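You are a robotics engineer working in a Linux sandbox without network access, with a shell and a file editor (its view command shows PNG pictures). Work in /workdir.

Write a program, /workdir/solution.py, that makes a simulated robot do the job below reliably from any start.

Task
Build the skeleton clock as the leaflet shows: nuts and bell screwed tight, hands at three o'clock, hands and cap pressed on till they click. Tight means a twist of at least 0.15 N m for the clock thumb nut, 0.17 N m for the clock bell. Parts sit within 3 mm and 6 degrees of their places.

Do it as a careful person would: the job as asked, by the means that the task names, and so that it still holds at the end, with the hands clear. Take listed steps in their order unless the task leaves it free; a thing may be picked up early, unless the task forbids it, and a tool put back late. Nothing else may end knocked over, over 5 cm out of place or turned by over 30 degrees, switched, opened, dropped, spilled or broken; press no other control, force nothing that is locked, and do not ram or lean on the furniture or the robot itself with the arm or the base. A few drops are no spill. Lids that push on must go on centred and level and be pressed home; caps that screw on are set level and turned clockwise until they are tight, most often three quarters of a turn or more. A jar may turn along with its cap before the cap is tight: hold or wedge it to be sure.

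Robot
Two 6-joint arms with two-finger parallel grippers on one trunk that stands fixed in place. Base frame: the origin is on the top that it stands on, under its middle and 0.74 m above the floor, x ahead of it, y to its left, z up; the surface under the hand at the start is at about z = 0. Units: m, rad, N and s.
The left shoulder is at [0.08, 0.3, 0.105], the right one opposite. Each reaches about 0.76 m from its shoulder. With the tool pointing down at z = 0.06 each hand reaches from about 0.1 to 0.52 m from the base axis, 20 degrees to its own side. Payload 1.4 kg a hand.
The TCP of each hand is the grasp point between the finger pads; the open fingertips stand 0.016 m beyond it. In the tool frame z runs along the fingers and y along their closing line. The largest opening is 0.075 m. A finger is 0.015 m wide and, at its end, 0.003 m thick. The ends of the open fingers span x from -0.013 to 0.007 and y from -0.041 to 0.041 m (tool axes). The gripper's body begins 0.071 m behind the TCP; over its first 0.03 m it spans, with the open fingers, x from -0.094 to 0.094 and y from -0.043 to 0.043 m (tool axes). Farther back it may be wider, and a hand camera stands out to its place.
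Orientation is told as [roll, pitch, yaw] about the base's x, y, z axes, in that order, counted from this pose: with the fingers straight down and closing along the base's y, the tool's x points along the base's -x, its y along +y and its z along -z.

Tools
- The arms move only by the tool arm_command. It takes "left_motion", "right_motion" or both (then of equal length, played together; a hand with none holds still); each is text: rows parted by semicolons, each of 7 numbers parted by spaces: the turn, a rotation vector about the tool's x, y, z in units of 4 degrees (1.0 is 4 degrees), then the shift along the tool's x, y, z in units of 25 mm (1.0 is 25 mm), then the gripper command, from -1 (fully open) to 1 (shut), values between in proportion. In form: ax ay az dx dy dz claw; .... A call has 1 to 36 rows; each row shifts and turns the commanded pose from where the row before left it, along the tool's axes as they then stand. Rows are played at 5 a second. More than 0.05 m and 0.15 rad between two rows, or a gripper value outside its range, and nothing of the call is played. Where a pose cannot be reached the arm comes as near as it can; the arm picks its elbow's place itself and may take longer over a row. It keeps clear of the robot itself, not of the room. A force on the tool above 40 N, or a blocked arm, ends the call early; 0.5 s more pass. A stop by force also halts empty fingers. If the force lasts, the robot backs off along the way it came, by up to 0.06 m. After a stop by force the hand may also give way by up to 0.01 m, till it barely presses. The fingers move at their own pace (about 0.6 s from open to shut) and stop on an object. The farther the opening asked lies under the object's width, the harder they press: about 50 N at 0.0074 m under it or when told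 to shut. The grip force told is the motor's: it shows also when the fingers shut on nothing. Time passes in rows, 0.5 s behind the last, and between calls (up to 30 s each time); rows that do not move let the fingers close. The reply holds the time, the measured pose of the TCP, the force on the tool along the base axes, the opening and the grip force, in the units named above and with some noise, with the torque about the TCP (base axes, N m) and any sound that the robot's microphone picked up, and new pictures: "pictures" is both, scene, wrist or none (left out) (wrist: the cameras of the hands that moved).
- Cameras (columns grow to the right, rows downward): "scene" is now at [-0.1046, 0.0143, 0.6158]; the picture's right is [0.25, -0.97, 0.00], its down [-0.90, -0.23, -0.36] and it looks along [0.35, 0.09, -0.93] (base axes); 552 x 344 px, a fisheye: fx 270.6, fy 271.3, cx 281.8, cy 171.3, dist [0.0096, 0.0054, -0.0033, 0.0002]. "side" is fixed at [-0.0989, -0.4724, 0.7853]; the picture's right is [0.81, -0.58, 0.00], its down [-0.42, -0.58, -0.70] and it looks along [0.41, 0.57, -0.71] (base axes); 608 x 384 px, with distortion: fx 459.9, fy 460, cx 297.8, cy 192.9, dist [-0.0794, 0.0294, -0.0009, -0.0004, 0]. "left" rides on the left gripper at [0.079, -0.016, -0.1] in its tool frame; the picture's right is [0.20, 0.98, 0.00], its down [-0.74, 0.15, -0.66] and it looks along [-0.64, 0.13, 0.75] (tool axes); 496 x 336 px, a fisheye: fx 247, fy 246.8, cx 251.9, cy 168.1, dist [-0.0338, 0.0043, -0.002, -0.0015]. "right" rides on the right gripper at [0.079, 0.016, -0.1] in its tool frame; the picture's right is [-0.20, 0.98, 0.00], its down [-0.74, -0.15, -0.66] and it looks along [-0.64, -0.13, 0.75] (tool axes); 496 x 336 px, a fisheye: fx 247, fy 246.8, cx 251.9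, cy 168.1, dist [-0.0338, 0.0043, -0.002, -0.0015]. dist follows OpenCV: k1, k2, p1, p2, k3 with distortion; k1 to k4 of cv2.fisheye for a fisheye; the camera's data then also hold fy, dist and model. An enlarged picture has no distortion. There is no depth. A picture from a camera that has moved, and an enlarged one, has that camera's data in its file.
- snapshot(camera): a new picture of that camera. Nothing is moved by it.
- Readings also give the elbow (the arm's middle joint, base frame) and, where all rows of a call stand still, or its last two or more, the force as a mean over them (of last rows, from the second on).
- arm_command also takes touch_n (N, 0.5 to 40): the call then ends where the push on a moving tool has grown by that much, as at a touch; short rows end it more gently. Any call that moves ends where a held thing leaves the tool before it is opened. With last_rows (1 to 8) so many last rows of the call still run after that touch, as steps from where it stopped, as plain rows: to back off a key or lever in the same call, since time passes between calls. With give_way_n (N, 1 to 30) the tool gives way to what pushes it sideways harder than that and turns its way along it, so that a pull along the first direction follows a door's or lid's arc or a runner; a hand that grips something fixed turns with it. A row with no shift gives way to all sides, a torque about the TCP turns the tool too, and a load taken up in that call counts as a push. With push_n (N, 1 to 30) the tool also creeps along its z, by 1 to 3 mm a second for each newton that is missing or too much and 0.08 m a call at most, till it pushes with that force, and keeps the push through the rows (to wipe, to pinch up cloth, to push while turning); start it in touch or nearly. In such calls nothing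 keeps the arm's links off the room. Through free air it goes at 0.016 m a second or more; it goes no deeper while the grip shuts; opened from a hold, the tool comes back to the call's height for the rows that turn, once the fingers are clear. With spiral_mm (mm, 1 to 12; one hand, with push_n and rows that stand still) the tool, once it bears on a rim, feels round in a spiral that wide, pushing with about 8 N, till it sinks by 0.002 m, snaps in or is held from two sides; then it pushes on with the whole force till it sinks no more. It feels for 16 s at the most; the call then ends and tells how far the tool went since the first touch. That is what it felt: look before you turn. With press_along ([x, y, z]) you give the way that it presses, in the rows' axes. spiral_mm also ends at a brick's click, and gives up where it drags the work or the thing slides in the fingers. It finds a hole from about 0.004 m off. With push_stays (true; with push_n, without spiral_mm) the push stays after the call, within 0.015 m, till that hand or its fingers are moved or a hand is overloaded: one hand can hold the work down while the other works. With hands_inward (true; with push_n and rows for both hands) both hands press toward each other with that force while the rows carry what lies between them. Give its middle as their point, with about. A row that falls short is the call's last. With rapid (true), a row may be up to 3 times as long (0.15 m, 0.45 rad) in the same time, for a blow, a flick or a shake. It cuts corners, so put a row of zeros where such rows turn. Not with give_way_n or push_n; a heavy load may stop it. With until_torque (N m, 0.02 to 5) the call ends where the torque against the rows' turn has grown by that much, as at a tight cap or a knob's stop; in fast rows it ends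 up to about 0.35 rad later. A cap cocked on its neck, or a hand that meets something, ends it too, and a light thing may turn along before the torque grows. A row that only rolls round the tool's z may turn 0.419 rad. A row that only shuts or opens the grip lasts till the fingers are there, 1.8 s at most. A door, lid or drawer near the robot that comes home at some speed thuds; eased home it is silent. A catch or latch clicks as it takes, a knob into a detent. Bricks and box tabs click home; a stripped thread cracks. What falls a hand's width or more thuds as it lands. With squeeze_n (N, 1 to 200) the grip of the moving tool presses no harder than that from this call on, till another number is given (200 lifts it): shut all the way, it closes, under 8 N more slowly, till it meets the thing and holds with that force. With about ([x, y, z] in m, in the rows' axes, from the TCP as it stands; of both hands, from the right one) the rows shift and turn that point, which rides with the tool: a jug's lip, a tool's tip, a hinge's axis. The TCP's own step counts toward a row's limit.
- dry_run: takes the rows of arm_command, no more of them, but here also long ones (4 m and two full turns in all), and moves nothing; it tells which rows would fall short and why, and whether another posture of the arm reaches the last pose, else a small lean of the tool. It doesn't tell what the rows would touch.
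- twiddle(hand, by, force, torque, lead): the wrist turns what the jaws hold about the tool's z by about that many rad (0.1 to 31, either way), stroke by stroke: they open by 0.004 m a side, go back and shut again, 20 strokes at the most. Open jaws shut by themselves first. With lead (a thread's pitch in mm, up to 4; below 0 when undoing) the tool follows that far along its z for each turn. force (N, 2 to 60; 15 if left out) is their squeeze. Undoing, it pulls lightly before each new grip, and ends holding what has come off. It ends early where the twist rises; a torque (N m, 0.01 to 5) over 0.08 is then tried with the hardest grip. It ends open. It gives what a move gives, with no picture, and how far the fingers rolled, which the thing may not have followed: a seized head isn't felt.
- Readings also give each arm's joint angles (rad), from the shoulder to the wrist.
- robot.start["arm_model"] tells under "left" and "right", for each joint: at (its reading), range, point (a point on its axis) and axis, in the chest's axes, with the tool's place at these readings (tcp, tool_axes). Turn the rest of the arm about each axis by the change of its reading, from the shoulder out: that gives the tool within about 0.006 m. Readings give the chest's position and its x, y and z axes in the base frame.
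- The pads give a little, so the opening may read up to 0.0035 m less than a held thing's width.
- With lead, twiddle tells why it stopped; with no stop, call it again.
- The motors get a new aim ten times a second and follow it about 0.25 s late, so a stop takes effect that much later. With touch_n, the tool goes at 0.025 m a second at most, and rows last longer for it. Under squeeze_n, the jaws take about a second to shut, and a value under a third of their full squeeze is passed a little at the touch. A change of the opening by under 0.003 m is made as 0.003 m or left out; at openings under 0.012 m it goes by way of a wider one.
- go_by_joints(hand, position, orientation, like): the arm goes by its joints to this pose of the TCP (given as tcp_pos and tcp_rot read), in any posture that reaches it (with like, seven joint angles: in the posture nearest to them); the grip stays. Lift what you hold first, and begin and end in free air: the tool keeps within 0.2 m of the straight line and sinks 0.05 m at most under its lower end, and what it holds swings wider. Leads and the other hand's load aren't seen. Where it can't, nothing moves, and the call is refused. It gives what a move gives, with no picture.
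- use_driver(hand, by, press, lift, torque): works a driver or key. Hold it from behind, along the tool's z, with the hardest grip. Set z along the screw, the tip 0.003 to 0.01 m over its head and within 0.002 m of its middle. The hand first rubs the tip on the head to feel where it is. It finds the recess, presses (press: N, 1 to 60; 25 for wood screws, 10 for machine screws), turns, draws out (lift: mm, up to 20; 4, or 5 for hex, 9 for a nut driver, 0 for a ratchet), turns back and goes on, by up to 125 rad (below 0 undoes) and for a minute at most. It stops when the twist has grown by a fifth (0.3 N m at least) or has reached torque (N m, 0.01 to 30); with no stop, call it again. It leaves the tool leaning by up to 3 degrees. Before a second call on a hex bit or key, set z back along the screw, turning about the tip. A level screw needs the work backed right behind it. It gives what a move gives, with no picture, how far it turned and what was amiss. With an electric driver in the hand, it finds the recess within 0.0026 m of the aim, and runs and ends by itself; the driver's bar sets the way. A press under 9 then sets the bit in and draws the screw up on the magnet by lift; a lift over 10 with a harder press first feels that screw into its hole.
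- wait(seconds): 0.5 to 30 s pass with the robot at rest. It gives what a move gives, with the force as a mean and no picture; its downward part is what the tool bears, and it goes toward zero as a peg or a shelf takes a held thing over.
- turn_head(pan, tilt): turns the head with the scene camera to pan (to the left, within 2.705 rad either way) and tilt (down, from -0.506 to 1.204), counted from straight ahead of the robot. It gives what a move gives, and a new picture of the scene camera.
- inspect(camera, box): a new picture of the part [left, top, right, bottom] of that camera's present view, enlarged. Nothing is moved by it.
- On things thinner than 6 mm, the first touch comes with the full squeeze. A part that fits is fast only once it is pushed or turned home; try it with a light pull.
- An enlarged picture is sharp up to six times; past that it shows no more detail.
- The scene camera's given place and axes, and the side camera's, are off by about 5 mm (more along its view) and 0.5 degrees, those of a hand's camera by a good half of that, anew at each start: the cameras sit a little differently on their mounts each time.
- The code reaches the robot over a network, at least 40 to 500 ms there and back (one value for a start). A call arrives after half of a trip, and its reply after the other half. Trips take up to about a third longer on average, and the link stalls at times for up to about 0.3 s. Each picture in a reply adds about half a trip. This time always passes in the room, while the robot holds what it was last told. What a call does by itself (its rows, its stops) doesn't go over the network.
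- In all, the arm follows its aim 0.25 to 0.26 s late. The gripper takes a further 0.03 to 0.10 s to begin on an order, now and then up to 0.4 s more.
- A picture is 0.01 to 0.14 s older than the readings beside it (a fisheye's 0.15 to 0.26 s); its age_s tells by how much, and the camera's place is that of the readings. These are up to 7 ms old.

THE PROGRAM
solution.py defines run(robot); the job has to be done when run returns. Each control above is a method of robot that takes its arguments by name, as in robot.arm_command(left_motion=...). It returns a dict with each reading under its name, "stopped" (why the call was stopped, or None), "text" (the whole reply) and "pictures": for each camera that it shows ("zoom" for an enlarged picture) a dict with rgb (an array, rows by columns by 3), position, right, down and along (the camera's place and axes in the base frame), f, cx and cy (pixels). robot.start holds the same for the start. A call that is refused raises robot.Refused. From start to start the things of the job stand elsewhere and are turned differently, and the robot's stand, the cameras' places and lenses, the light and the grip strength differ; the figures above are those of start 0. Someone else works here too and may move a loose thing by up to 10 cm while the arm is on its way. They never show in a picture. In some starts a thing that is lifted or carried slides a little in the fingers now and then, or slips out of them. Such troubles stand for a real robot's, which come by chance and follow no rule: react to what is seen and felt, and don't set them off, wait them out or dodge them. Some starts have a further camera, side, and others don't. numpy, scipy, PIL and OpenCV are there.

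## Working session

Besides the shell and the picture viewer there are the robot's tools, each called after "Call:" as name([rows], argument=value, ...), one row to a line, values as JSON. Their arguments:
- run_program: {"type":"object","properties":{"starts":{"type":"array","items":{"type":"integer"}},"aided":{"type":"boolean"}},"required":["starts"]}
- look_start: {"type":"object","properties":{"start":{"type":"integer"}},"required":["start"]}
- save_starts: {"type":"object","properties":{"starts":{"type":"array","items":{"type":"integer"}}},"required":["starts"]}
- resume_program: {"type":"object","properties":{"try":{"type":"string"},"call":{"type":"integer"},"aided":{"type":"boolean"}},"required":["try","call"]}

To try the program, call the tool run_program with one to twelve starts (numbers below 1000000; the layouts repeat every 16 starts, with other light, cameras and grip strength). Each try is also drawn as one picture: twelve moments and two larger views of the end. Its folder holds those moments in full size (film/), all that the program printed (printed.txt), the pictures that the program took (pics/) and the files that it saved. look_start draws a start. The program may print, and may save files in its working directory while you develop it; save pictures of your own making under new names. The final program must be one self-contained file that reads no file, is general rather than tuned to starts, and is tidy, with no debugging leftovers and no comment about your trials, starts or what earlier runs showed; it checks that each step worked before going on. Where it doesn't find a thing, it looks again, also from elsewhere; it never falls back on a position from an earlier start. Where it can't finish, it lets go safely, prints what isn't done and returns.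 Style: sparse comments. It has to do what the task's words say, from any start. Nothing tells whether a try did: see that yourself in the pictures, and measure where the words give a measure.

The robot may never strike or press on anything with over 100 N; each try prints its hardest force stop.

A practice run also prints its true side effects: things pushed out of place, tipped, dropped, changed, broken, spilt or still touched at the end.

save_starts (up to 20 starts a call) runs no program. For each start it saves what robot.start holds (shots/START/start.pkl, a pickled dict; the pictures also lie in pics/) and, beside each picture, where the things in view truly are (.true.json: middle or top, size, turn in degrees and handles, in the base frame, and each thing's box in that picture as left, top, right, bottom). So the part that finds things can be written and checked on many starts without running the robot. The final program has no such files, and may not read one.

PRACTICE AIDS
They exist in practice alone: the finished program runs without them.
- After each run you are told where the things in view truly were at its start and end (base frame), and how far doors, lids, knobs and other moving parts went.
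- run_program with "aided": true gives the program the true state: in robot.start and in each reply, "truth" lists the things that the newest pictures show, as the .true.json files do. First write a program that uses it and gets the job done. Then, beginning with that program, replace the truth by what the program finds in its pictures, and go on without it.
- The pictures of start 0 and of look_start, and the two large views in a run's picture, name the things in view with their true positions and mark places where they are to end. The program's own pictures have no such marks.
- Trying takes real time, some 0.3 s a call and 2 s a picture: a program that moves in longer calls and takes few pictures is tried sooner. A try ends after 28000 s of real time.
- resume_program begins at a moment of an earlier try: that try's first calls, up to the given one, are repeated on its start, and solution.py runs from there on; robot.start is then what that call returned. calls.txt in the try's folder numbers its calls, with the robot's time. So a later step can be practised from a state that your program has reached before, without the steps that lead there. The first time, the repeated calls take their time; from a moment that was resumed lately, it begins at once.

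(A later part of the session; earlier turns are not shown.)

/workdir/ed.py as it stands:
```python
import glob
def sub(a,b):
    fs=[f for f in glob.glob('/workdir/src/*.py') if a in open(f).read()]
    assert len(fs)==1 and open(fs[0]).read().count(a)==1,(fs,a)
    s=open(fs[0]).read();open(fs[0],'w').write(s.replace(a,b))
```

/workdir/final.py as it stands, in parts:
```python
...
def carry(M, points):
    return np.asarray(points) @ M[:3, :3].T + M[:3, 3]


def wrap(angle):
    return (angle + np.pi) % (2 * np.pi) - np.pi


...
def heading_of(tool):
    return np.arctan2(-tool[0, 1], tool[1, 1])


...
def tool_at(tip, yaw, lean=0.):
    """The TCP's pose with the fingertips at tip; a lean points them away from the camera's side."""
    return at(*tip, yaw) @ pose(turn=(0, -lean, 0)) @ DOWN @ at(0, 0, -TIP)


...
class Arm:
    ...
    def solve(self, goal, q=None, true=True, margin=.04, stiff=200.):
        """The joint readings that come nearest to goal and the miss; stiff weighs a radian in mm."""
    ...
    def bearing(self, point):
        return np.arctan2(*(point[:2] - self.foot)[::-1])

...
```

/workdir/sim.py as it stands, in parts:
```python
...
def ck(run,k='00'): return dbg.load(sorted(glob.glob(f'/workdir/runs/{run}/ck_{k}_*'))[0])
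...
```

```bash
cd /workdir; cat src/h_build.py
```

```text
# ---------------------------------------------------------------- building

TIGHT = {NUT: .15, BELL: .17}
TRAVEL = {NUT: 6, BELL: 3, HOUR: 1, MINUTE: 1, CAP: 1}


class Builder(Handler):
    """Puts the parts on the clock. Seats are poses in the base's axes; at rise above its seat, a part meets its pin."""
    drift, drags = np.eye(4), ()

    def rebase(self, place):
        before, self.base, self.drift = self.base, level(place, DECK), np.eye(4)
        for thing in self.fixed:
            thing.place = self.base @ inv(before) @ thing.place

    def sight(self, arm, point, part, place):
        """A picture of the clock round a point on it, and the base's pose as it shows behind the part."""
        screens, doubt = [(part.shape, place)], (3, 3, 3, .015, .015, .02)
        picture = arm.look(carry(self.base, point), 90)
        fit = Fit(self.clock, self.base @ self.drift, [picture], doubt, 2, screens)
        if fit.score < .62:
            stances = [at(0, 0, self.base[2, 3] + up, yaw_of(self.base) + turn)
                       for up, turn in product(range(-6, 7, 3), (-.09, -.045, 0, .045, .09))]
            starts = [M for _, M in best_places(picture, self.clock, stances, grid(self.base[:2, 3], 24, 2), 2, 4, 4)]
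            fit = best_of([fit] + [Fit(self.clock, M, [picture], doubt, 2, screens) for M in [self.base] + starts])
        fit = Fit(self.clock, fit.pose, [picture], (1, 1, 1, .006, .006, .006), .7, screens)
        dbg('base', picture, None, fit, self.base, self.clock, screens)  #DBG
        if fit.score < .45:
            fit = fit_widely(arm.look(carry(self.base, (10, 0, 0)), 230, screens), self.clock, self.base, 110, .54)
            if fit.score > .6:
                self.rebase(fit.pose)
            raise Trouble('the clock does not show where it was')
        if apart(fit.pose, self.base) > 4:
            self.rebase(fit.pose)
        self.drift = inv(self.base) @ fit.pose
        return picture, fit.pose

    def gauge(self, arm, part, seat, rise):
        """The seat's pose as seen, and the held part's pose in the seat's axes."""
        picture, base = self.sight(arm, carry(seat, UP * rise * .6), part, arm.tool @ self.hold)
        self.check_hold(arm, part, picture)
        off = inv(base @ seat) @ arm.tool @ self.hold
        print('   miss', off[:3, 3].round(2), np.degrees(turn_of(off)).round(2))  #DBG
        return base @ seat, off

    def line_up(self, arm, part, seat, rise, free):
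        """Brings the held part to just over its pins, by sight; if not free, it is on one of them already."""
        for count in range(10):
            goal, off = self.gauge(arm, part, seat, rise)
            aside, turn = off[:2, 3], abs(yaw_of(off)) * part.radius * part.keyed
            steady = norm(aside) < .5 + .04 * count and (count or not free)
            if count == 9 or steady and off[2, 3] < rise + 4.5 and tilt_of(off) < .012 + .002 * count and turn < 1:
                return goal
            over = goal @ at(*aside * (.35 if count > 1 else 0), rise + (2 if count else 3)) @ inv(self.hold)
            askew = norm(turn_of(inv(arm.tool) @ over)) > .12
            if askew and self.merit(arm, goal @ inv(self.hold), over, self.width, self.cloud(arm)) <= 0:
                raise Trouble(f'the {part.name} has turned in the fingers')
            arm.approach(over) if free else arm.move(over, pace=5)

    def enter(self, arm, part, seat, rise, end, free):
        """Gets the held part over the tip of its pin and down to end. After a miss it tries a little nearer or farther;
        a part that is on one pin and has caught on another is rubbed across the middle."""
        for shift in 0, 0, .9, -.9, 1.6, -1.6:
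            sightline = turned_like(np.eye(4), inv(self.base) @ arm.tool @ DOWN)[:3, 0]
            goal = self.line_up(arm, part, at(*shift * free * sightline) @ seat, rise, free)
            arm.feel(raised(goal, max(rise - 8, -1.5)) @ inv(self.hold), 6, 2, 9)
            goal, off = self.gauge(arm, part, seat, rise)
            for _ in range(0 if free else 4):
                if part.highest(off) < max(rise - 3.5, 1.8):
                    break
                st(arm, f'caught {part.highest(off):.1f}')  #DBG
                arm.relax()
                mirrored = at(*-1.5 * off[:2, 3], max(part.highest(off) - 5, -1.5), -yaw_of(off))
                arm.move(goal @ mirrored @ inv(self.hold), pace=1)
                goal, off = self.gauge(arm, part, seat, rise)
            st(arm, f'entered {rise - part.highest(off):.1f}')  #DBG
            if part.highest(off) < max(rise - 3.5 - 2 * free, 1.8) and norm(off[:2, 3]) < 2:
                if rise - end < 12 or arm.feel(raised(goal, end) @ inv(self.hold), 8, 2, np.inf) < 3:
                    return
                goal, off = self.gauge(arm, part, seat, rise)
                st(arm, f'stuck {part.highest(off):.1f}')  #DBG
                if part.highest(off) < end + 3.5:
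                    return
            arm.move(raised(arm.tool, rise + 5 - off[2, 3]), pace=8)
        raise Trouble(f'the {part.name} does not go onto its pin')

    def thread(self, arm, part, seat, rises):
        """Lowers the held part down its pins till it rests."""
        for rise, onward in zip(rises, (*rises[1:], -8)):
            self.enter(arm, part, seat, rise, onward + 7, rise == rises[0])

    def seated(self, arm, part, seat, rise):
        """The part and its pose in the base's axes, if from some side it shows on its pin."""
        middle = UP * part.height / 2
        near = apart(arm.tool, self.base @ seat) < 25 and arm.tool[2, 2] < -.9
        goals, best = list(islice(self.viewpoints(arm, carry(self.base @ seat, middle)), 3)), (.5, None, None)
        for goal in [None] * int(near) + goals:
            if goal is not None and not self.goes(arm, goal):
                continue
            _, base = self.sight(arm, seat[:3, 3], part, self.base @ seat)
            picture = arm.look(carry(base @ seat, middle), part.reach + 15, [(self.clock, base)])
            fit = Fit(part.shape, base @ seat, [picture], part.doubt(1, 2, .02), 1.5)
            if fit.score < .65:
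                stances = [at(0, 0, up, turn) for up, turn in product(np.arange(0, rise, 2.5), circle(2 * part.turns if part.keyed else 1))]
                scores = [picture.scan(part.rough, base @ seat @ stance, np.zeros((1, 3)), 2)[0] for stance in stances]
                others = [Fit(part.shape, base @ seat @ stances[i], [picture], part.doubt(1, 2, .04), 1.5) for i in np.argsort(scores)[-5:]]
                fit = max([fit] + others, key=lambda other: (other.score + .04 * (other is fit)) * min(other.count / (fit.count + 1), 1))
            dbg('seated', picture, part, fit, base @ seat)  #DBG
            place = twelve_ahead(picture, fit.pose) if part is DIAL else fit.pose
            ray, off = place[:3, 3] - picture.camera[:3, 3], (base @ seat - place)[:2, 3]
            place = at(*ray * np.clip(ray[:2] @ off / (ray[:2] @ ray[:2] + .06 * ray @ ray), -.025, .025)) @ place
            if fit.score > best[0] and fit.count > 50 and apart(place, base @ seat) < 5:
                best = fit.score, Thing(part, place, eye=picture.camera[:3, 3]), inv(base) @ place
            if best[0] > .65:
                break
        return best[1:]

    def sweep(self, arm, waist, axis):
        """The widest range of headings, clockwise, through which the hand can turn a waist on this upright axis."""
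        cloud, best, run = self.cloud(arm), [], []
        for heading in arm.bearing(axis) + np.arange(1.8, -1.65, -.1):
            tool = at(*axis) @ waist.grasp(heading, .1)
            free = arm.ease(cloud, tool, raised(tool, 5)) > 0 and self.room(raised(tool, 2), waist.width + 13, cloud) > 0
            run = run + [heading] if free else []
            best = max(best, run, key=len)
        if len(best) < 4:
            raise Trouble('there is no room to turn the hand')
        return best

    def take_hold(self, arm, thing, waist, heading, squeeze):
        """Shuts the fingers, which are over it, round a part on its thread."""
        if not self.locate(arm, thing, 3):
            raise Trouble(f'the {thing.part.name} does not show on its thread')
        goal = at(*thing.place[:3, 3] + UP) @ waist.grasp(heading, .1)
        height = arm.tool[2, 3] - goal[2, 3]
        if height > 8:
            arm.settle(raised(goal, height), 1., 2)
            if arm.feel(goal) > 2.5:
                self.release(arm, waist.width + 13, height)
                raise Trouble(f'something is in the way by the {thing.part.name}')
        arm.settle(goal, 1., 2)
        arm.shut(squeeze)
        if abs(arm.gap + 1 - waist.width) > 3:
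            self.release(arm, waist.width + 13, 40)
            raise Trouble(f'the fingers missed the {thing.part.name}')

    def run_down(self, arm, thing):
        """Turns a part down its thread, stroke by stroke, till it resists; gives the wrist's torque in free strokes."""
        part, waist, drags = thing.part, thing.part.waist, []
        headings = self.sweep(arm, waist, thing.place[:3, 3])

        def grasp(heading, up):
            return at(*thing.place[:3, 3] + up * UP) @ waist.grasp(heading, .1)

        arm.open(waist.width + 13)
        self.go(arm, grasp(headings[0], part.height - waist.floor + 8))
        for _ in range(80 * TRAVEL[part] // len(headings) + 2):
            self.take_hold(arm, thing, waist, headings[0], 30 if part is NUT else 200)
            axis, start = thing.place[:3, 3], arm.tool
            stopped = arm.move(*(spun(start, axis, heading - headings[0]) for heading in headings[1:]), until_torque=.2)
            st(arm, f'turned z {thing.place[2, 3]:.1f}')  #DBG
            if stopped and arm.gap > waist.width - 4:
                break
            drags.append(arm.torque[2])
            arm.open(waist.width + 13)
            now = int(np.argmin(abs(wrap(headings - heading_of(arm.tool)))))
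            arm.move(*(grasp(heading, 3) for heading in headings[now::-1]), fine=False)
        else:
            self.take_hold(arm, thing, waist, headings[0], 200)
        self.drags += tuple(drags[:-1])
        return min(np.median(self.drags or [.15]), .15)

    def screw(self, arm, thing):
        """Screws a part home, at last by its widest waist and in small steps; tells whether it got tight."""
        part, waist = thing.part, thing.part.waists[-1]
        drag, torques = self.run_down(arm, thing), []
        if waist is not part.waist:
            heading = np.median(self.sweep(arm, waist, thing.place[:3, 3])) + .1
            self.release(arm, waist.width + 13, 15)
            self.go(arm, at(*thing.place[:3, 3] + 36 * UP) @ waist.grasp(heading, .1))
            self.take_hold(arm, thing, waist, heading, 200)
        arm.shut()
        while len(torques) < 18 and not (len(torques) > 1 and min(torques[-2:]) > TIGHT[part] + .06):
            arm.move(spun(arm.tool, thing.place[:3, 3], -.03), pace=10)
            torques.append(arm.torque[2] - drag)
            st(arm, f'tighten {drag:.2f}')  #DBG
        self.release(arm, waist.width + 13, part.height - waist.height + 39)
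        return min(torques[-2:]) > TIGHT[part] + .06 or np.median(torques[-8:]) > TIGHT[part] + .03

    def press(self, arm, thing):
        """Pushes on the part's top with the fingertips, either side of the arbor; tells whether it clicked."""
        part, cloud = thing.part, self.cloud(arm)

        def over(up, turn, lean):
            top = carry(thing.place, UP * part.height)
            return tool_at(top + up * UP, arm.bearing(top) + turn, lean) @ at(-3, 0)

        way = max(product((0, .6, -.6), (.1, .25)), key=lambda way: arm.ease(cloud, over(0, *way), over(15, *way)) - way[1])
        arm.open(20)
        self.go(arm, over(14, *way))
        for up in 6, 3:
            if not self.locate(arm, thing, 3):
                raise Trouble(f'the {part.name} does not show on the arbor')
            arm.approach(over(up, *way))
        arm.open(3 if part is CAP else 7)
        arm.feel(over(-2, *way), 5, early=4)
        for force in 10, 15, 20, 25, 30, None:
            if arm.clicked:
                break
            if force:
                arm.send([arm.row()] * 10, push_n=force, press_along=[float(k) for k in -arm.tool[2, :3]])
            else:
                arm.move(raised(arm.tool, -4), pace=1)
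            st(arm, f'pressed {force} {arm.reply.get("heard")}')  #DBG
        arm.lift(20, 4)
        arm.hang_free()
        self.release(arm, 24, 30)
        return arm.clicked

    def fetch(self, part, seat, rise, thing=None):
        """Gets such a part into the left hand, held so that it can go to the seat; gives the seat as it will be turned."""
        arm, seat = self.left, self.base @ seat
        for _ in range(5):
            things = [thing] if thing else self.find(part)
            for thing in things:
                options = [option for grip in grips(thing, [part.waist]) for option in grip.seatings(seat, arm.eye[:3, 3])]
                merit, grip, goal = self.plan(arm, thing, options, rise + 12)
                print('plan', part.name, thing.middle.round(), round(thing.score, 2), 'tilt %.0f' % np.degrees(tilt_of(thing.place)), 'merit', round(merit, 2))  #DBG
                if merit > .2 / (1 + 3 * self.cramped):
                    self.pick(arm, thing, grip)
                    return inv(self.base) @ goal
            self.stage(things[self.cramped % len(things)], seat)
            thing = None
        raise Trouble(f'the {part.name} does not come within reach')

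    def fit(self, part, seat, *rises):
        """Puts such a part on its seat and makes it fast; tells whether it was felt or heard to be fast."""
        arm, travel = self.left, TRAVEL.get(part, 0)
        rest, placed, fast, tries, self.barred = raised(seat, travel), False, not travel, 0, ()
        for _ in range(20):
            try:
                placed &= self.holder is None or self.slipped
                self.recover(not placed)
                thing, place = self.seated(arm, part, seat if fast else rest, rises[0]) if placed else (None, None)
                up = part.highest(inv(seat) @ place) if thing else np.inf
                askew = abs(yaw_of(inv(seat) @ place)) * part.keyed if thing else 0
                if up < travel + 2 and tilt_of(place) < .07 and askew < (.09 if tries or not travel else .05):
                    if (fast or arm.clicked and part not in TIGHT) and up < 2 or tries > 2:
                        self.clock.add(part.shape, seat, edges=True)
                        self.fixed.append(Thing(part, self.base @ seat))
                        return tries < 3 or fast and up < 2
                    tries += 1
                    fast = self.screw(arm, thing) if part in TIGHT else self.press(arm, thing)
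                    continue
                if placed and not thing and self.seek(part, carry(self.base, seat[:3, 3])):
                    placed = any(apart(other.place, self.base @ seat) < 4 for other in self.loose(part))
                    if placed:
                        self.things = [other for other in self.things if apart(other.place, self.base @ seat) > 4]
                        continue
                turned = self.fetch(part, rest, rises[0], thing)
                placed, fast, tries, arm.clicked = False, not travel, 0, False
                self.bring(arm, part, self.base @ turned, rises[0] + 10)
                placed = True
                self.thread(arm, part, turned, rises)
                if part.keyed: self.gauge(arm, part, turned, 0)  #DBG
                self.let_go(arm, 35)
            except Trouble as trouble:
                print(f'Trying again: {trouble}.')
        raise Lost(f'the {part.name} does not get into its place')

    def withdraw(self):
        """Lets go of whatever is held, on the bench if it can, and parks both arms."""
        for step in self.recover, lambda: self.use(self.right), lambda: self.use(self.left):
            try:
                step()
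            except (Trouble, Lost) as trouble:
                print(f'While withdrawing: {trouble}.')


def steps():
    """The leaflet's steps: the part, its seat, and how far above its resting place it meets pins."""
    train = [(part, at(x, y), top) for part, (x, y, top) in zip((BARREL, BRASS, COPPER, ESCAPE, ANCHOR), PINS.values())]
    frame = [(PILLAR, at(x, y), 57) for x, y in STUDS] + [(PLATE, at(0, 0, 44), 44, 13, 3)]
    fixings = [(NUT, at(x, y, 47), 4) for x, y in STUDS] + [(BELL, at(130, 0, 19), 22)]
    face = [(DIAL, at(0, 0, 41), 41, 6), (HOUR, at(0, 0, 58, -np.pi / 2), 29), (MINUTE, at(0, 0, 68), 19), (CAP, at(0, 0, 78), 9)]
    return train + frame + fixings + face


def run(robot):
    builder, todo = Builder(robot), steps()
    try:
        builder.survey()
        while todo:
            if not builder.fit(*todo[0]):
                print(f'Not sure: the {todo[0][0].name} is in its place, but was not felt or heard to be fast.')
            del todo[0]
    except (Trouble, Lost) as trouble:
        print(f'Stopped: {trouble}. Not done: {", ".join(step[0].name for step in todo)}.')
    else:
        print('The clock is built.')
    builder.withdraw()
```

```bash
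cd /workdir; cat src/c_parts.py; cat sim.py; cat sol_main.py; cat solution.py
```

```text
TIP = 16.
STUDS = [(85, -55), (85, 55), (-65, -55), (-65, 55)]
PINS = {'barrel': (-42.6, 0, 18), 'brass wheel': (0, 0, 88), 'copper wheel': (27.4, -27.3, 36),
        'escape wheel': (48.6, 0, 41), 'anchor': (79, 0, 41)}
DECK = 25.


def base_shape():
    s = Shape(2.).rectangle(-78, 98, -66, 66, 0).block(-78, 98, -66, 66, -4, 0).block(-88, 165, -81, 81, -DECK, -4)
    for (x, y, top), mark in zip(PINS.values(), (33.8, 29.85, 25.8, 19.3, 0)):
        s.ring(8, 0, x, y).tube(2.5, 0, top - 3, x, y).rod(1.6, 0, top, x, y)
        if mark:
            s.ring(mark, 0, x, y, printed=True)
    for x, y in STUDS:
        s.tube(2.8, 0, 45, x, y).rod(2.8, 45, 57, x, y)
    return s.tube(5.9, 2, 33, 130).rod(5.9, -4, 44, 130)


def plate_shape():
    s = Shape(2.).rectangle(-78, 98, -66, 66, 3).rectangle(-64, -12, -44, 44, 3).rectangle(12, 72, -44, 44, 3)
    for x, y, r in [(x, y, 3.75) for x, y in STUDS] + [(0, 0, 3.15), (0, 30, 2.8), (0, -30, 2.8)]:
        s.ring(r, 3, x, y)
    for bar in ((-78, 98, 44, 66), (-78, 98, -66, -44), (-78, -64, -44, 44), (-12, 12, -44, 44), (72, 98, -44, 44)):
        s.block(*bar, 0, 3)
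    return s


def barrel_shape():
    s = Shape().ring(2.9, 16).ring(8, 16).ring(25, 15.35).ring(26, 14.2).chamfer(2.9)
    return s.tube(26, 2.6, 14.2).rod(25, 14, 15.35).rod(33, 0, 2.6)


def wheel_shape(height, face, rim, teeth, bush=0):
    s = Shape(.8).ring(2.95, height).ring(7.82, height).ring(rim, face).ring(7.82, face)
    s.ring(rim, face - 2.6).chamfer(2.95).tube(7.82, face, height).rod(teeth, face - 2.6, face - .1).rod(7, 0, face - 1)
    return s.ring(bush, height) if bush else s


def anchor_shape():
    s = Shape(.8).ring(2.95, 42).ring(7, 42).chamfer(2.95).ring(7, 0).tube(7, 0, 42)
    for k in (1, -1):
        for z in 27.45, 30.4:
            s.path([(x, k * y) for x, y in ((3, 6.6), (-6.1, 25), (-13.9, 25), (-18.8, 19.6), (-8.3, 21), (-3.2, 6.3))], z)
        for x, y, r in np.vstack([np.linspace((-.8, 8, 2.7), (-7.1, 22.8, 1.8), 7), np.linspace((-9.5, 23, 2), (-15.5, 21.7, 1.5), 4)]):
            s.rod(r, 27.45, 30.4, x, k * y)
    return s


def pillar_shape():
    s = Shape(.8).ring(3.45, 44).ring(9, 44).ring(9, 40).chamfer(3.45).ring(9, 0).ring(9, 4)
    return s.tube(7, 6, 38).tube(9, 0, 4).tube(9, 40, 44).rod(7, 0, 44)


def nut_shape():
    s = Shape(.7).ring(3.4, 14).ring(11.04, 14).chamfer(3.4).ring(7.5, 0).ring(11.1, 4)
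    return s.tube(7.5, 0, 4).tube(12, 4.3, 13).rod(11, 4, 14)


def hand_shape(length, width):
    s = Shape(.7).ring(2.83, 10).ring(8, 10).ring(3.2, 0).ring(8, 0).tube(8, 0, 10)
    s.path([(7.8, 1.9), (.715 * length, width), (length, 0), (.715 * length, -width), (7.8, -1.9)], 1)
    for x in np.arange(9, length, 3):
        s.rod(1.2, 0, .9, x)
    return s


def bell_shape():
    s = Shape(.8).ring(25.95, 0).ring(24.3, 0).wall([(25.95, 0), (25.5, 8), (21, 15)]).ring(20.95, 15)
    s.rod(25.2, 0, 8).rod(20.7, 0, 15).ring(8, 20).tube(8, 20, 30).ring(8.5, 33).rod(7.9, 15, 33).rod(5, 33, 36)
    return s.wall([(8.5, 33), (1, 41)]).ring(1, 41).rod(.9, 33, 41)


def dial_shape():
    s = Shape().ring(3.15, 17).ring(10.45, 17).ring(10.45, 8.1).tube(10.45, 8.1, 17).ring(48, 8.1)
    s.rod(48, 6, 8.1).rod(2.5, 0, 6, 0, 30).rod(2.5, 0, 6, 0, -30)
    for way, side in product(circle(12), (.55, -.55)):
        s.path(carry(at(0, 0, 8.1, way), [(40.2, side, 0), (43.8, side, 0)]))
    return s.ring(44.44, 8.1, printed=True)


def cap_shape():
    return Shape(.5).ring(3.2, 0).ring(7, 0).tube(7, 0, 10).dome(7, 9.8).rod(3, 0, 16.1)


def leaflet_shape():
    return Shape(6.).path([(0, -214, 1), (0, 214, 1), (149, 214, 266), (149, -214, 266), (0, -214, 1)])


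def fingers_shape(gap):
    s = Shape(.6)
    for k in (1, -1):
        for line in ([(6.2, 3.26, 13.3), (6.2, 7.16, -8.9)], [(6.2, 7.66, -11.9), (6.2, 11.06, -20.4)],
                     [(6.1, .2, 14.65), (6.1, .9, 14.65)], [(6.2, 1.2, 15.3), (6.2, 2.2, 15.3)],
                     [(5.1, 0, 14.65), (-1.3, 0, 14.65)]):
            s.path([(x, k * (gap / 2 + y), z) for x, y, z in line])
    return s


class Waist:
    """A place to grip a part: across width, at height over its foot, the fingers no lower than floor."""

    def __init__(self, width, height, floor=None):
        self.width, self.height, self.floor = width, height, floor

    def grasp(self, yaw, lean):
        """The TCP's pose in the part's axes."""
        if self.floor is None:
            return tool_at((0, 0, self.height), yaw, lean) @ at(0, 0, 7)
        height = max(self.height, self.floor + 4 * np.cos(lean) + 6.5 * abs(np.sin(lean)))
        return tool_at((0, 0, height), yaw, lean) @ at(0, 0, 4)


class Part:
    """A kind of part; the first of its waists is the usual one. Its colour shows on ring (radius, height).
    It is looked for turns ways round; teeth are given by radius, height and number."""

    def __init__(self, name, shape, waists, colour, ring, count=1, turns=1, teeth=None):
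        self.name, self.shape, self.waists = name, shape, [Waist(*waist) for waist in waists]
        self.colour, self.patch, self.count, self.turns = colour, Shape(3.).ring(*ring).edges[:, :3], count, turns
        self.skin, self.core, self.teeth = shape.skin(), shape.core(), teeth
        self.points, self.keyed = np.vstack([self.skin, shape.edges[:, :3]]), len(self.core.edges) < len(shape.edges)
        self.height, self.radius = self.skin[:, 2].max(), norm(self.skin[:, :2], axis=1).max()
        self.reach, self.waist = max(self.radius, self.height / 2), self.waists[0]
        x, y, r, z0, z1 = shape.rods.T
        self.balance = np.average(np.c_[x, y, (z0 + z1) / 2], 0, r * r * (z1 - z0)) if len(r) else np.zeros(3)
        if teeth:
            self.core.ring(teeth[0] - .8, teeth[1])
        self.rough = shape if turns > 1 else self.core

    def doubt(self, shift, lift, tilt):
        return shift, shift, lift, tilt, tilt, .15 if self.keyed else 1e-4

    def standing(self, M, floor=0.):
        return raised(M, floor - carry(M, self.skin)[:, 2].min())

    def highest(self, M):
        """How far M lifts the part; of the front plate, the corner that is lifted most."""
        return carry(M, [(x, y, 0) for x, y in STUDS])[:, 2].max() if self is PLATE else M[2, 3]

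    def flipped(self, M):
        return M @ pose(UP * self.height, (np.pi, 0, 0))

    def stances(self, tipped=False):
        """Its poses on the bench: the usual ones, or those tipped, lying or upside down."""
        stances = []
        for tilt in np.linspace(0, np.pi, 13)[1:] if tipped else (0, .14) if self is DIAL else (0,):
            ways = circle(int(18 * np.sin(tilt) + 4) if .01 < tilt < 3.1 else 1)
            for way, yaw in product(ways, circle(1 if tipped else self.turns)):
                stances.append(self.standing(at(0, 0, 0, way) @ pose(turn=(tilt, 0, 0)) @ at(0, 0, -self.height / 2, yaw + 1.4 * tipped), 3))
        return stances

    def topples(self, yaw):
        """For each of TILTS about the level line across yaw: the tilt at which it comes to rest from there."""
        x, _, z = carry(at(0, 0, 0, -yaw), self.skin - self.balance).T
        heights = (np.outer(np.sin(TILTS), x) - np.outer(np.cos(TILTS), z)).max(1)
        index = np.arange(len(TILTS))
        onward = (index + np.argmin([np.roll(heights, 1), heights, np.roll(heights, -1)], 0) - 1) % len(TILTS)
        for _ in TILTS:
            index = onward[index]
        return TILTS[index]


TILTS = wrap(circle(64))
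BARREL = Part('barrel', barrel_shape(), [(52, 9, 5), (66, 1.3)], 'brass', (16, 15.2), teeth=(33.9, 2.6, 60))
BRASS = Part('brass wheel', wheel_shape(34, 20.5, 25, 30, 6.57), [(15.6, 27, 23.5), (60, 19.2), (15.5, 8)],
             'brass', (26.5, 20.5), teeth=(30, 20.5, 54))
COPPER = Part('copper wheel', wheel_shape(38, 25.5, 21, 26, 6.57), [(15.6, 32, 28), (52, 24.2), (15.5, 10)],
              'copper', (22.5, 25.5), teeth=(26.2, 25.5, 48))
ESCAPE = Part('escape wheel', wheel_shape(42, 30.5, 14.5, 19.5), [(15.6, 36.5, 33), (39, 29.2), (15.5, 12)],
              'steel', (15.6, 30.5), teeth=(19.4, 30.5, 24))
ANCHOR = Part('anchor', anchor_shape(), [(14, 37, 33), (14, 12)], 'blue', (4.5, 24), turns=12)
PILLAR = Part('pillar', pillar_shape(), [(18, 38, 34), (18, 4)], 'brass', (3, 24), count=4)
PLATE = Part('front plate', plate_shape(), [(24, -4, -8)], 'brass', (8, 3), turns=24)
NUT = Part('thumb nut', nut_shape(), [(24, 8, 4)], 'brass', (7, 10), count=4)
BELL = Part('bell', bell_shape(), [(16.5, 27, 23), (52, 5)], 'steel', (15, 15))
DIAL = Part('dial', dial_shape(), [(21, 13, 10)], 'steel', (20, 8))
HOUR = Part('hour hand', hand_shape(30, 5.25), [(16, 5, 2.5)], 'black', (5, 7), turns=16)
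MINUTE = Part('minute hand', hand_shape(44, 3.2), [(16, 5, 2.5)], 'black', (5, 7), turns=24)
CAP = Part('cap', cap_shape(), [(14, 6, 2)], 'brass', (4, 8))
LOOSE = [BARREL, BRASS, COPPER, ESCAPE, ANCHOR, PILLAR, NUT, BELL, DIAL, HOUR, MINUTE, CAP]


class Gripper:
    """The gripper's bulk in tool axes, at one opening."""
    LEVELS = [-62, -49, -37, -25, -7, 7, 16]
    BACK = [-94, -92, -58, -42, -24, -13, -6]
    THICK = [27, 27, 22, 14, 7.5, 4.5, 3]

    def __init__(self, gap):
        self.half = gap / 2
        wide = max(50, self.half + 27)
        self.boxes = np.array([(-96, -wide, -90, 9, wide, -62), (-96, -36, -270, -10, 36, -90),
                               (-10, -24, -135, 66, 24, -102), (66, -33, -135, 100, 33, -91)])

    def finger_distance(self, points):
        x, y, z = np.moveaxis(points, -1, 0)
        y = abs(y) - self.half
        dx = np.maximum(.75 * (np.interp(z, self.LEVELS, self.BACK) - x), x - 7)
        dy = np.maximum(-y, .9 * (y - np.interp(z, self.LEVELS, self.THICK)))
        return np.maximum(np.maximum(dx, dy), np.maximum(z - TIP, -62 - z))

    def distance(self, points):
        outside = np.maximum(self.boxes[:, :3] - points[:, None], points[:, None] - self.boxes[:, 3:]).max(2)
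        return np.minimum(self.finger_distance(points), outside.min(1))

    def lowest(self, tool):
        """The height of the body's lowest corner."""
        return tool[2, 3] + np.minimum(self.boxes[:, :3] * tool[2, :3], self.boxes[:, 3:] * tool[2, :3]).sum(1).min()

    def lowest_finger(self, tool):
        x, y, z = tool[2, :3]
        corners = np.minimum(np.multiply(self.BACK, x), 7 * x) - np.add(self.THICK, self.half) * abs(y) + np.multiply(self.LEVELS, z)
        return tool[2, 3] + corners.min()

    def hides(self, points, eye):
        shares = np.linspace(.01, .85, 50)[:, None] ** 1.3
        return (self.finger_distance(points[:, None] + shares * (eye - points)[:, None]) < .6).any(1)


"""offline planning with a stub robot"""
import dev,dbg,glob,numpy as np,time
S=dev.load();S.st=S.dbg=lambda *a,**k:None
def follow(self,*legs,**k):
    path=[q for leg in legs for q in leg]
    if path: self.q=path[-1];self.reading=self.aim=self.chain(self.q)[0]
S.Arm.follow=follow;S.Arm.allows=lambda self,path:min(map(self.elbow_room,path))>0;S.Arm.look=lambda self,*a:self.tool@self.eye
def ck(run,k='00'): return dbg.load(sorted(glob.glob(f'/workdir/runs/{run}/ck_{k}_*'))[0])
import io,contextlib,sys
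def stub():
    A,B=S.Arm,S.Builder
    A.send=lambda self,*a,**k:None
    def op(self,gap): self.gap=gap;self.claw=1-gap/37.5
    A.open=op
    def shut(self,*a): self.gap=self.want-1
    A.shut=shut
    pick=B.pick
    def pk(self,arm,thing,grip): arm.want=grip.waist.width;return pick(self,arm,thing,grip)
    B.pick=pk
    B.locate=lambda *a:True;B.check_hold=lambda *a:None;B.is_bare=lambda *a:True
    def examine(self,thing,arm=None):
        if thing in self.things and S.tilt_of(thing.place)<.5: thing.place=thing.part.standing(S.level(thing.place))
        return thing
    B.examine=examine
    B.gauge=lambda self,arm,part,seat,rise:(self.base@seat,S.inv(self.base@seat)@arm.tool@self.hold)
    def seated(self,arm,part,seat,rise):
        n=len(list(self.viewpoints(arm,(self.base@seat)[:3,3])))
        if n<2: print('FEW VIEWS',n)
        return S.Thing(part,self.base@seat),seat
    B.seated=seated
    def screw(self,arm,thing):
        for w in thing.part.waists:
            h=self.sweep(arm,w,thing.place[:3,3]);print('sweep',len(h))
            arm.open(w.width+13);self.go(arm,S.at(*thing.place[:3,3]+36*S.UP)@w.grasp(np.median(h)+.1,.1))
        return True
    B.screw=screw
    press=B.press
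    def pr(self,arm,thing): press(self,arm,thing);return True
    B.press=pr
def play(run,fix=None,k='00'):
    b=ck(run,k);line=[]
    if fix: fix(b)
    for i,step in enumerate(S.steps()):
        if i<len(b.fixed): continue
        out=io.StringIO();t=time.time()
        with contextlib.redirect_stdout(out):
            try: b.fit(*step)
            except Exception as e: print('FAIL',repr(e));b.clock.add(step[0].shape,step[1],edges=True);b.fixed.append(S.Thing(step[0],b.base@step[1]))
        w=[]
        for l in out.getvalue().split('\n'):
            p=l.split()
            if l.startswith('pick'): w.append('%s%s/%s'%(p[1][0].upper(),p[p.index('lean')+1],p[-1]))
            elif l.startswith('put'): w.append('put'+('' if p[p.index('tilt')+1]=='0' else p[p.index('tilt')+1]))
            elif l.startswith('sweep'): w.append('sw'+p[1])
            elif l.startswith(('Trying','FAIL','FEW')) and l[:50] not in w: w.append(l[:50])
        line.append(step[0].name[:3]+':'+' '.join(w[:8]).replace('0.','.'))
    return run+' '+' | '.join(line)
if __name__=='__main__':
    stub();S.Builder.search=lambda *a:False
    from multiprocessing import Pool
    for l in Pool(2).map(play,sys.argv[1:]): print(l)
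import sys; sys.path.insert(0,'/workdir')
import xrun,dbg,numpy as np
CK={};STEPS=range(19);P=.08;SCREW=False;LIMIT=2100
def main(S,R,b):
    dbg.inject(S,R,P,LIMIT+R.n);steps=S.steps();lost=0
    if not SCREW: steps=[(s[0],S.raised(s[1],S.TRAVEL[s[0]]),*s[2:]) if s[0] in S.TIGHT else s for s in steps];S.TRAVEL.pop(S.NUT);S.TRAVEL.pop(S.BELL)
    try:
        if b.base is None: b.survey();dbg.things(b);dbg.save(b,'00')
        for i in STEPS:
            if i<len(b.fixed) and len(STEPS)==19: continue
            try:
                if not b.fit(*steps[i]): print('NOT FAST')
            except S.Lost as e:
                print('Stopped',e);lost+=1;b.fixed.append(S.Thing(steps[i][0],b.base@steps[i][1]));b.cramped=0
                if lost>1: return
            dbg.save(b,'%02d'%(i+1))
        print('BUILT' if not lost else 'NOT BUILT')
    finally:
        if len(STEPS): b.withdraw()
def run(robot): xrun.go(robot,main,CK or None)
import sys; sys.path.insert(0,'/workdir')
import xrun,dbg,numpy as np
CK={};STEPS=range(19);P=.08;SCREW=False;LIMIT=2100
def main(S,R,b):
    dbg.inject(S,R,P,LIMIT+R.n);steps=S.steps();lost=0
    if not SCREW: steps=[(s[0],S.raised(s[1],S.TRAVEL[s[0]]),*s[2:]) if s[0] in S.TIGHT else s for s in steps];S.TRAVEL.pop(S.NUT);S.TRAVEL.pop(S.BELL)
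    try:
        if b.base is None: b.survey();dbg.things(b);dbg.save(b,'00')
        for i in STEPS:
            if i<len(b.fixed) and len(STEPS)==19: continue
            try:
                if not b.fit(*steps[i]): print('NOT FAST')
            except S.Lost as e:
                print('Stopped',e);lost+=1;b.fixed.append(S.Thing(steps[i][0],b.base@steps[i][1]));b.cramped=0
                if lost>1: return
            dbg.save(b,'%02d'%(i+1))
        print('BUILT' if not lost else 'NOT BUILT')
    finally:
        if len(STEPS): b.withdraw()
def run(robot): xrun.go(robot,main,CK or None)
```

```bash
cd /workdir; cat src/a_geometry.py; cat dbg.py; cat a18.py; cat a19.py; ls runs | tail -8
```

```text
"""Builds the skeleton clock. Lengths are in mm, angles in rad, poses are 4 x 4 matrices."""
from copy import copy
from functools import partial
from itertools import islice, product

import cv2
import numpy as np
from scipy.ndimage import median_filter
from scipy.optimize import least_squares
from scipy.spatial import cKDTree
from scipy.spatial.distance import cdist

inv, norm, deg = np.linalg.inv, np.linalg.norm, np.radians
UP = np.array([0., 0., 1.])
DOWN = np.diag([-1., 1., -1., 1.])


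class Trouble(Exception):
    """A try at a step did not work."""


class Lost(Exception):
    """A step cannot be done."""


# ---------------------------------------------------------------- geometry

def pose(place=(0, 0, 0), turn=(0, 0, 0)):
    M = np.eye(4)
    M[:3, :3] = cv2.Rodrigues(np.array(turn, float))[0]
    M[:3, 3] = place
    return M


def at(x, y, z=0., yaw=0.):
    return pose((x, y, z), (0, 0, yaw))


def raised(M, by):
    return at(0, 0, by) @ M


def axes_pose(place, x, y, z):
    u, _, v = np.linalg.svd(np.array([x, y, z], float).T)
    M = pose(place)
    M[:3, :3] = u @ v
    return M


def turn_of(M):
    return cv2.Rodrigues(np.ascontiguousarray(M[:3, :3]))[0].ravel()


def twist(M):
    return np.r_[M[:3, 3], turn_of(M)]


def carry(M, points):
    return np.asarray(points) @ M[:3, :3].T + M[:3, 3]


def wrap(angle):
    return (angle + np.pi) % (2 * np.pi) - np.pi


def circle(count):
    return np.linspace(0, 2 * np.pi, count, endpoint=False)


def yaw_of(M):
    return np.arctan2(M[1, 0], M[0, 0])


def tilt_of(M):
    return np.arccos(np.clip(M[2, 2], -1, 1))


def apart(A, B):
    return norm(A[:2, 3] - B[:2, 3])


def level(M, z=None):
    return at(M[0, 3], M[1, 3], M[2, 3] if z is None else z, yaw_of(M))


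def spun(M, axis, angle):
    """M, turned about the upright line through the point axis."""
    return at(*axis, angle) @ at(*-axis) @ M


def heading_of(tool):
    return np.arctan2(-tool[0, 1], tool[1, 1])


def lean_of(tool):
    return np.arctan2(-tool[2, 0], -tool[2, 2])


def tool_at(tip, yaw, lean=0.):
    """The TCP's pose with the fingertips at tip; a lean points them away from the camera's side."""
    return at(*tip, yaw) @ pose(turn=(0, -lean, 0)) @ DOWN @ at(0, 0, -TIP)


"""dev-only helpers that the #DBG lines call"""
import dev,pickle,numpy as np,cv2,time,os,harness as H,traceback
class D: n=0;robot=None;quiet=False;log=[]
def install(S,robot):
    D.robot=R=H.Rec(robot,False);H.patch(S)
    def tw(M): return S.twist(M)*[1,1,1,57.3,57.3,57.3]
    def f(v,k=1): return '['+' '.join('%.*f'%(k,x) for x in v)+']'
    def dbg(name,p,part,fit,guess,shape=None,screens=()):
        if not p: return
        sh=shape or part.shape;fn='%04d_%s'%(R.n,name)
        print('  ',fn,part.name[:6] if part else '','%.2f/%d'%(fit.score,fit.count),f(tw(S.inv(guess)@fit.pose)),'tilt%.0f'%np.degrees(S.tilt_of(fit.pose)))
        cv2.imwrite(fn+'.jpg',dev.draw(p,[(sh,fit.pose,screens)])[...,::-1],[1,80])
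        D.log.append(dict(n=R.n,name=name,part=part and part.name,pose=fit.pose,guess=guess,camera=p.camera,f=p.f,cx=p.middle[0],cy=p.middle[1],png=cv2.imencode('.png',p.shot['rgb'])[1],grey=p.grey,gap=getattr(p.screens[0][0],'half',0)*2 if p.screens else 0,tool=p.screens[0][1] if p.screens else None,score=fit.score))
    def st(A,tag=''): print('  ',R.n,tag,'tip',f(S.carry(A.tool,(0,0,16))),'lag',f(tw(S.inv(A.reading)@A.aim)[:3]),'F',f(A.force),'M',f(A.torque,2),'gap %.1f'%A.gap,(A.reply['stopped'] or '')[:40])
    def keep_tile(spot,p): D.log.append(dict(n=0,name='tile',part=None,spot=spot,camera=p.camera,f=p.f,cx=p.middle[0],cy=p.middle[1],png=cv2.imencode('.png',p.shot['rgb'])[1],grey=p.grey,gap=p.screens[0][0].half*2,tool=p.screens[0][1]))
    S.dbg,S.st,S.tw,S.ff,S.keep_tile=dbg,st,tw,f,keep_tile
    return R
def save(b,name):
    S=dev.sys.modules['S'];parts=S.LOOSE+[S.PLATE]
    class P(pickle.Pickler):
        def persistent_id(s,o):
            if o is D.robot: return 'robot'
            if isinstance(o,S.Part): return o.name
    with open(f'ck_{name}_{D.robot.n}.pkl','wb') as fh: P(fh).dump(b)
    print('== checkpoint',name,D.robot.n,'t=%.0f cpu=%.0f'%(b.left.reply['t'],time.process_time()),flush=True)
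def load(path,robot=None):
    dev.sys.modules['S'].Finisher=dev.sys.modules['S'].Builder
    S=dev.sys.modules['S'];parts={p.name:p for p in S.LOOSE+[S.PLATE]}
    class U(pickle.Unpickler):
        def persistent_load(s,k): return D.robot if k=='robot' else parts[k]
    b=U(open(path,'rb')).load()
    for a in b.left,b.right:
        a.trail=getattr(a,"trail",[]);a.errors=np.r_[a.errors,0,0,0][:19];a.limits[2,0]=S.STRETCHED
    if getattr(b,"site",None) is None: b.site=b.base
    if not hasattr(b,"rails"): b.rails=S.level(b.loose(S.PLATE)[0].place,12) if b.loose(S.PLATE) else None
    if D.robot is not None: D.robot.n=int(path.split('_')[-1][:-4])
    return b
def things(b):
    S=dev.sys.modules['S']
    print(' '.join('%s%.2f(%d,%d%s)'%(t.part.name[:3],t.score,*t.middle[:2],',%d°'%np.degrees(S.tilt_of(t.place)) if S.tilt_of(t.place)>.07 else '') for t in sorted(b.things,key=lambda t:t.part.name) if t.score>.55))
def finish(): pickle.dump(D.log,open('fits.pkl','wb'))
def inject(S,R,p,limit=3000):
    """practice only: lets go of a carried part now and then, to exercise the recovery"""
    rng=np.random.default_rng(int(abs(R.start['right_tcp_pos'][0])*1e5+abs(R.start['left_wrist_torque'][0])*1e3));go,send=S.Bench.go,S.Arm.send;D.drop=False;D.plate=.5
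    def go2(self,arm,goal,load=None,**k):
        D.drop=load is not None and rng.random()<(D.plate if self.held is S.PLATE and p else p)
        if D.drop and self.held is S.PLATE: D.plate=0
        try: return go(self,arm,goal,load,**k)
        finally: D.drop=False
    def send2(self,rows,**o):
        if R.n>limit: raise RuntimeError('call limit')
        if not D.drop or len(rows)<9: return send(self,rows,**o)
        D.drop=False;k=int(rng.integers(3,8) if rng.random()<.6 else rng.integers(3,len(rows)-3));c=max(1-(self.gap+5)/37.5,-1)
        r=send(self,rows[:k-2]+[' '.join(x.split()[:6])+' %.3f'%c for x in rows[k-2:k+1]],**o)
        print('   EVENT INJECTED drop at row',k,'of',len(rows),S.carry(self.tool,(0,0,16)).round(),r)
        self.claw=c;send(self,[self.row()]*3);self.claw=1.;send(self,[self.row()]*6);self.aim=self.reading
        return 'injected drop'
    S.Bench.go,S.Arm.send=go2,send2
import sim,numpy as np,sys
S=sim.S;sim.stub();b=sim.ck(sys.argv[1]);part=getattr(S,sys.argv[2])
t=b.loose(part)[0];print(t.middle.round())
f0=S.Arm.allows
def allows(self,path):
    r=[self.elbow_room(q) for q in path];print('allows',np.round(r[:6]),round(min(r)),int(np.argmin(r)),len(r));return f0(self,path)
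S.Arm.allows=allows
try: b.stage(t,b.base)
except Exception as e: print(repr(e))
A=b.right;print(A.q.round(2),A.elbow_room(A.q),S.carry(A.tool,(0,0,16)).round())
import sim,numpy as np,sys,time
from itertools import islice
S=sim.S;sim.stub();b=sim.ck('051_start115','12');part=S.NUT
b.things=[t for t in b.things if S.norm(t.middle[:2]-(122,-158))>20]
t=S.Thing(part,part.flipped(S.at(159,37,0)));b.things.append(t)
liking=b.prospects(t,b.base);gs=S.grips(t,part.waists);A=b.left;cloud=b.cloud(A,t)
print(len(gs))
for lean in S.LEANS:
    g=[g for g in gs if abs(-np.arcsin((t.place@g.grasp)[2,0])-lean)<.02]
    if not g: print(lean,'none');continue
    ms=[]
    for x in g:
        tool=t.place@x.grasp;ms.append(b.merit(A,tool,S.backed(tool,S.clearance(tool,t)+12),36,cloud))
    print(lean,len(g),'best merit %.2f'%max(ms),'n',sum(m>.05 for m in ms),[(round(w,3),round(np.degrees(f.args[0]))) for w,_,f in g[0].restings(np.array([160,35,0.]),liking)[:3]])
print([s[:2].tolist() for s in islice(b.free_spots(A,t),16)])
048_start99
049_start99
050_start0
050_start1
051_start102
051_start103
051_start104
051_start115
```

```bash
cd /workdir; export OMP_NUM_THREADS=1 OPENBLAS_NUM_THREADS=1; cp -r src src_051
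cat > /tmp/p.py <<'E'
from ed import sub
sub("""            bearing = self.bearing(goal[:3, 3])
            q = np.array([-bearing, .4, 1.3, 1.2, np.pi / 2, wrap(heading_of(goal) - bearing)])""",
"""            bearing, sense = self.bearing(goal[:3, 3]), np.sign(self.axes[0, 2])
            q = np.array([sense * bearing, .4, 1.3, 1.2, np.pi / 2, -sense * wrap(heading_of(goal) - bearing)])""")
E
python /tmp/p.py
cat > /tmp/t.py <<'E'
import sim,numpy as np
S=sim.S;b=sim.ck('051_start104')
for A in b.left,b.right:
    print(A.axes.round(2).tolist(),A.limits.round(2).tolist())
    for bear,turn in (0,0),(.8,0),(-.8,.7),(1.8,-1),(-1.8,1.5):
        g=S.tool_at(S.carry(S.at(*A.foot,60,bear),(300,0,0)),bear+turn,.2);q,m=A.solve(g);print(bear,turn,q.round(2),round(m,2))
E
python /tmp/t.py 2>&1 | tail -20 || true; cp /tmp/t.py t9.py; python t9.py | tail -14
```

```text
[[0.0, 0.0, -1.0], [0.0, 1.0, 0.0], [0.0, 1.0, 0.0], [0.0, 1.0, 0.0], [1.0, -0.0, 0.01], [-0.01, 0.01, 1.0]] [[-2.58, 3.02], [-1.54, 2.06], [0.68, 3.05], [-1.54, 1.54], [0.03, 3.11], [-2.06, 2.06]]
0 0 [-0.    0.1   1.9   0.94  1.59 -0.04] 0.01
0.8 0 [-0.8   0.1   1.9   0.94  1.59 -0.04] 0.01
-0.8 0.7 [0.79 0.11 1.89 0.99 1.71 0.64] 0.01
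1.8 -1 [-1.78  0.11  1.88  1.03  1.42 -1.01] 0.0
-1.8 1.5 [1.78 0.13 1.86 1.13 1.79 1.44] 0.0
[[0.0, 0.0, 1.0], [-0.21, 0.98, 0.0], [-0.21, 0.98, 0.0], [-0.21, 0.98, 0.0], [-0.98, -0.21, -0.01], [0.0, 0.01, -1.0]] [[-2.58, 3.02], [-1.54, 2.06], [0.68, 3.05], [-1.54, 1.54], [0.03, 3.11], [-2.06, 2.06]]
0 0 [-0.01  0.1   1.91  0.95  1.54 -0.01] 0.0
0.8 0 [ 0.79  0.1   1.91  0.95  1.54 -0.01] 0.0
-0.8 0.7 [-0.79  0.1   1.9   1.    1.41 -0.69] 0.0
1.8 -1 [1.77 0.11 1.89 1.05 1.7  0.96] 0.0
-1.8 1.5 [-1.79  0.12  1.87  1.14  1.34 -1.49] 0.01
[[0.0, 0.0, -1.0], [0.0, 1.0, 0.0], [0.0, 1.0, 0.0], [0.0, 1.0, 0.0], [1.0, -0.0, 0.01], [-0.01, 0.01, 1.0]] [[-2.58, 3.02], [-1.54, 2.06], [0.68, 3.05], [-1.54, 1.54], [0.03, 3.11], [-2.06, 2.06]]
0 0 [-0.    0.1   1.9   0.94  1.59 -0.04] 0.01
0.8 0 [-0.8   0.1   1.9   0.94  1.59 -0.04] 0.01
-0.8 0.7 [0.79 0.11 1.89 0.99 1.71 0.64] 0.01
1.8 -1 [-1.78  0.11  1.88  1.03  1.42 -1.01] 0.0
-1.8 1.5 [1.78 0.13 1.86 1.13 1.79 1.44] 0.0
[[0.0, 0.0, 1.0], [-0.21, 0.98, 0.0], [-0.21, 0.98, 0.0], [-0.21, 0.98, 0.0], [-0.98, -0.21, -0.01], [0.0, 0.01, -1.0]] [[-2.58, 3.02], [-1.54, 2.06], [0.68, 3.05], [-1.54, 1.54], [0.03, 3.11], [-2.06, 2.06]]
0 0 [-0.01  0.1   1.91  0.95  1.54 -0.01] 0.0
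0.8 0 [ 0.79  0.1   1.91  0.95  1.54 -0.01] 0.0
-0.8 0.7 [-0.79  0.1   1.9   1.    1.41 -0.69] 0.0
1.8 -1 [1.77 0.11 1.89 1.05 1.7  0.96] 0.0
-1.8 1.5 [-1.79  0.12  1.87  1.14  1.34 -1.49] 0.01
```

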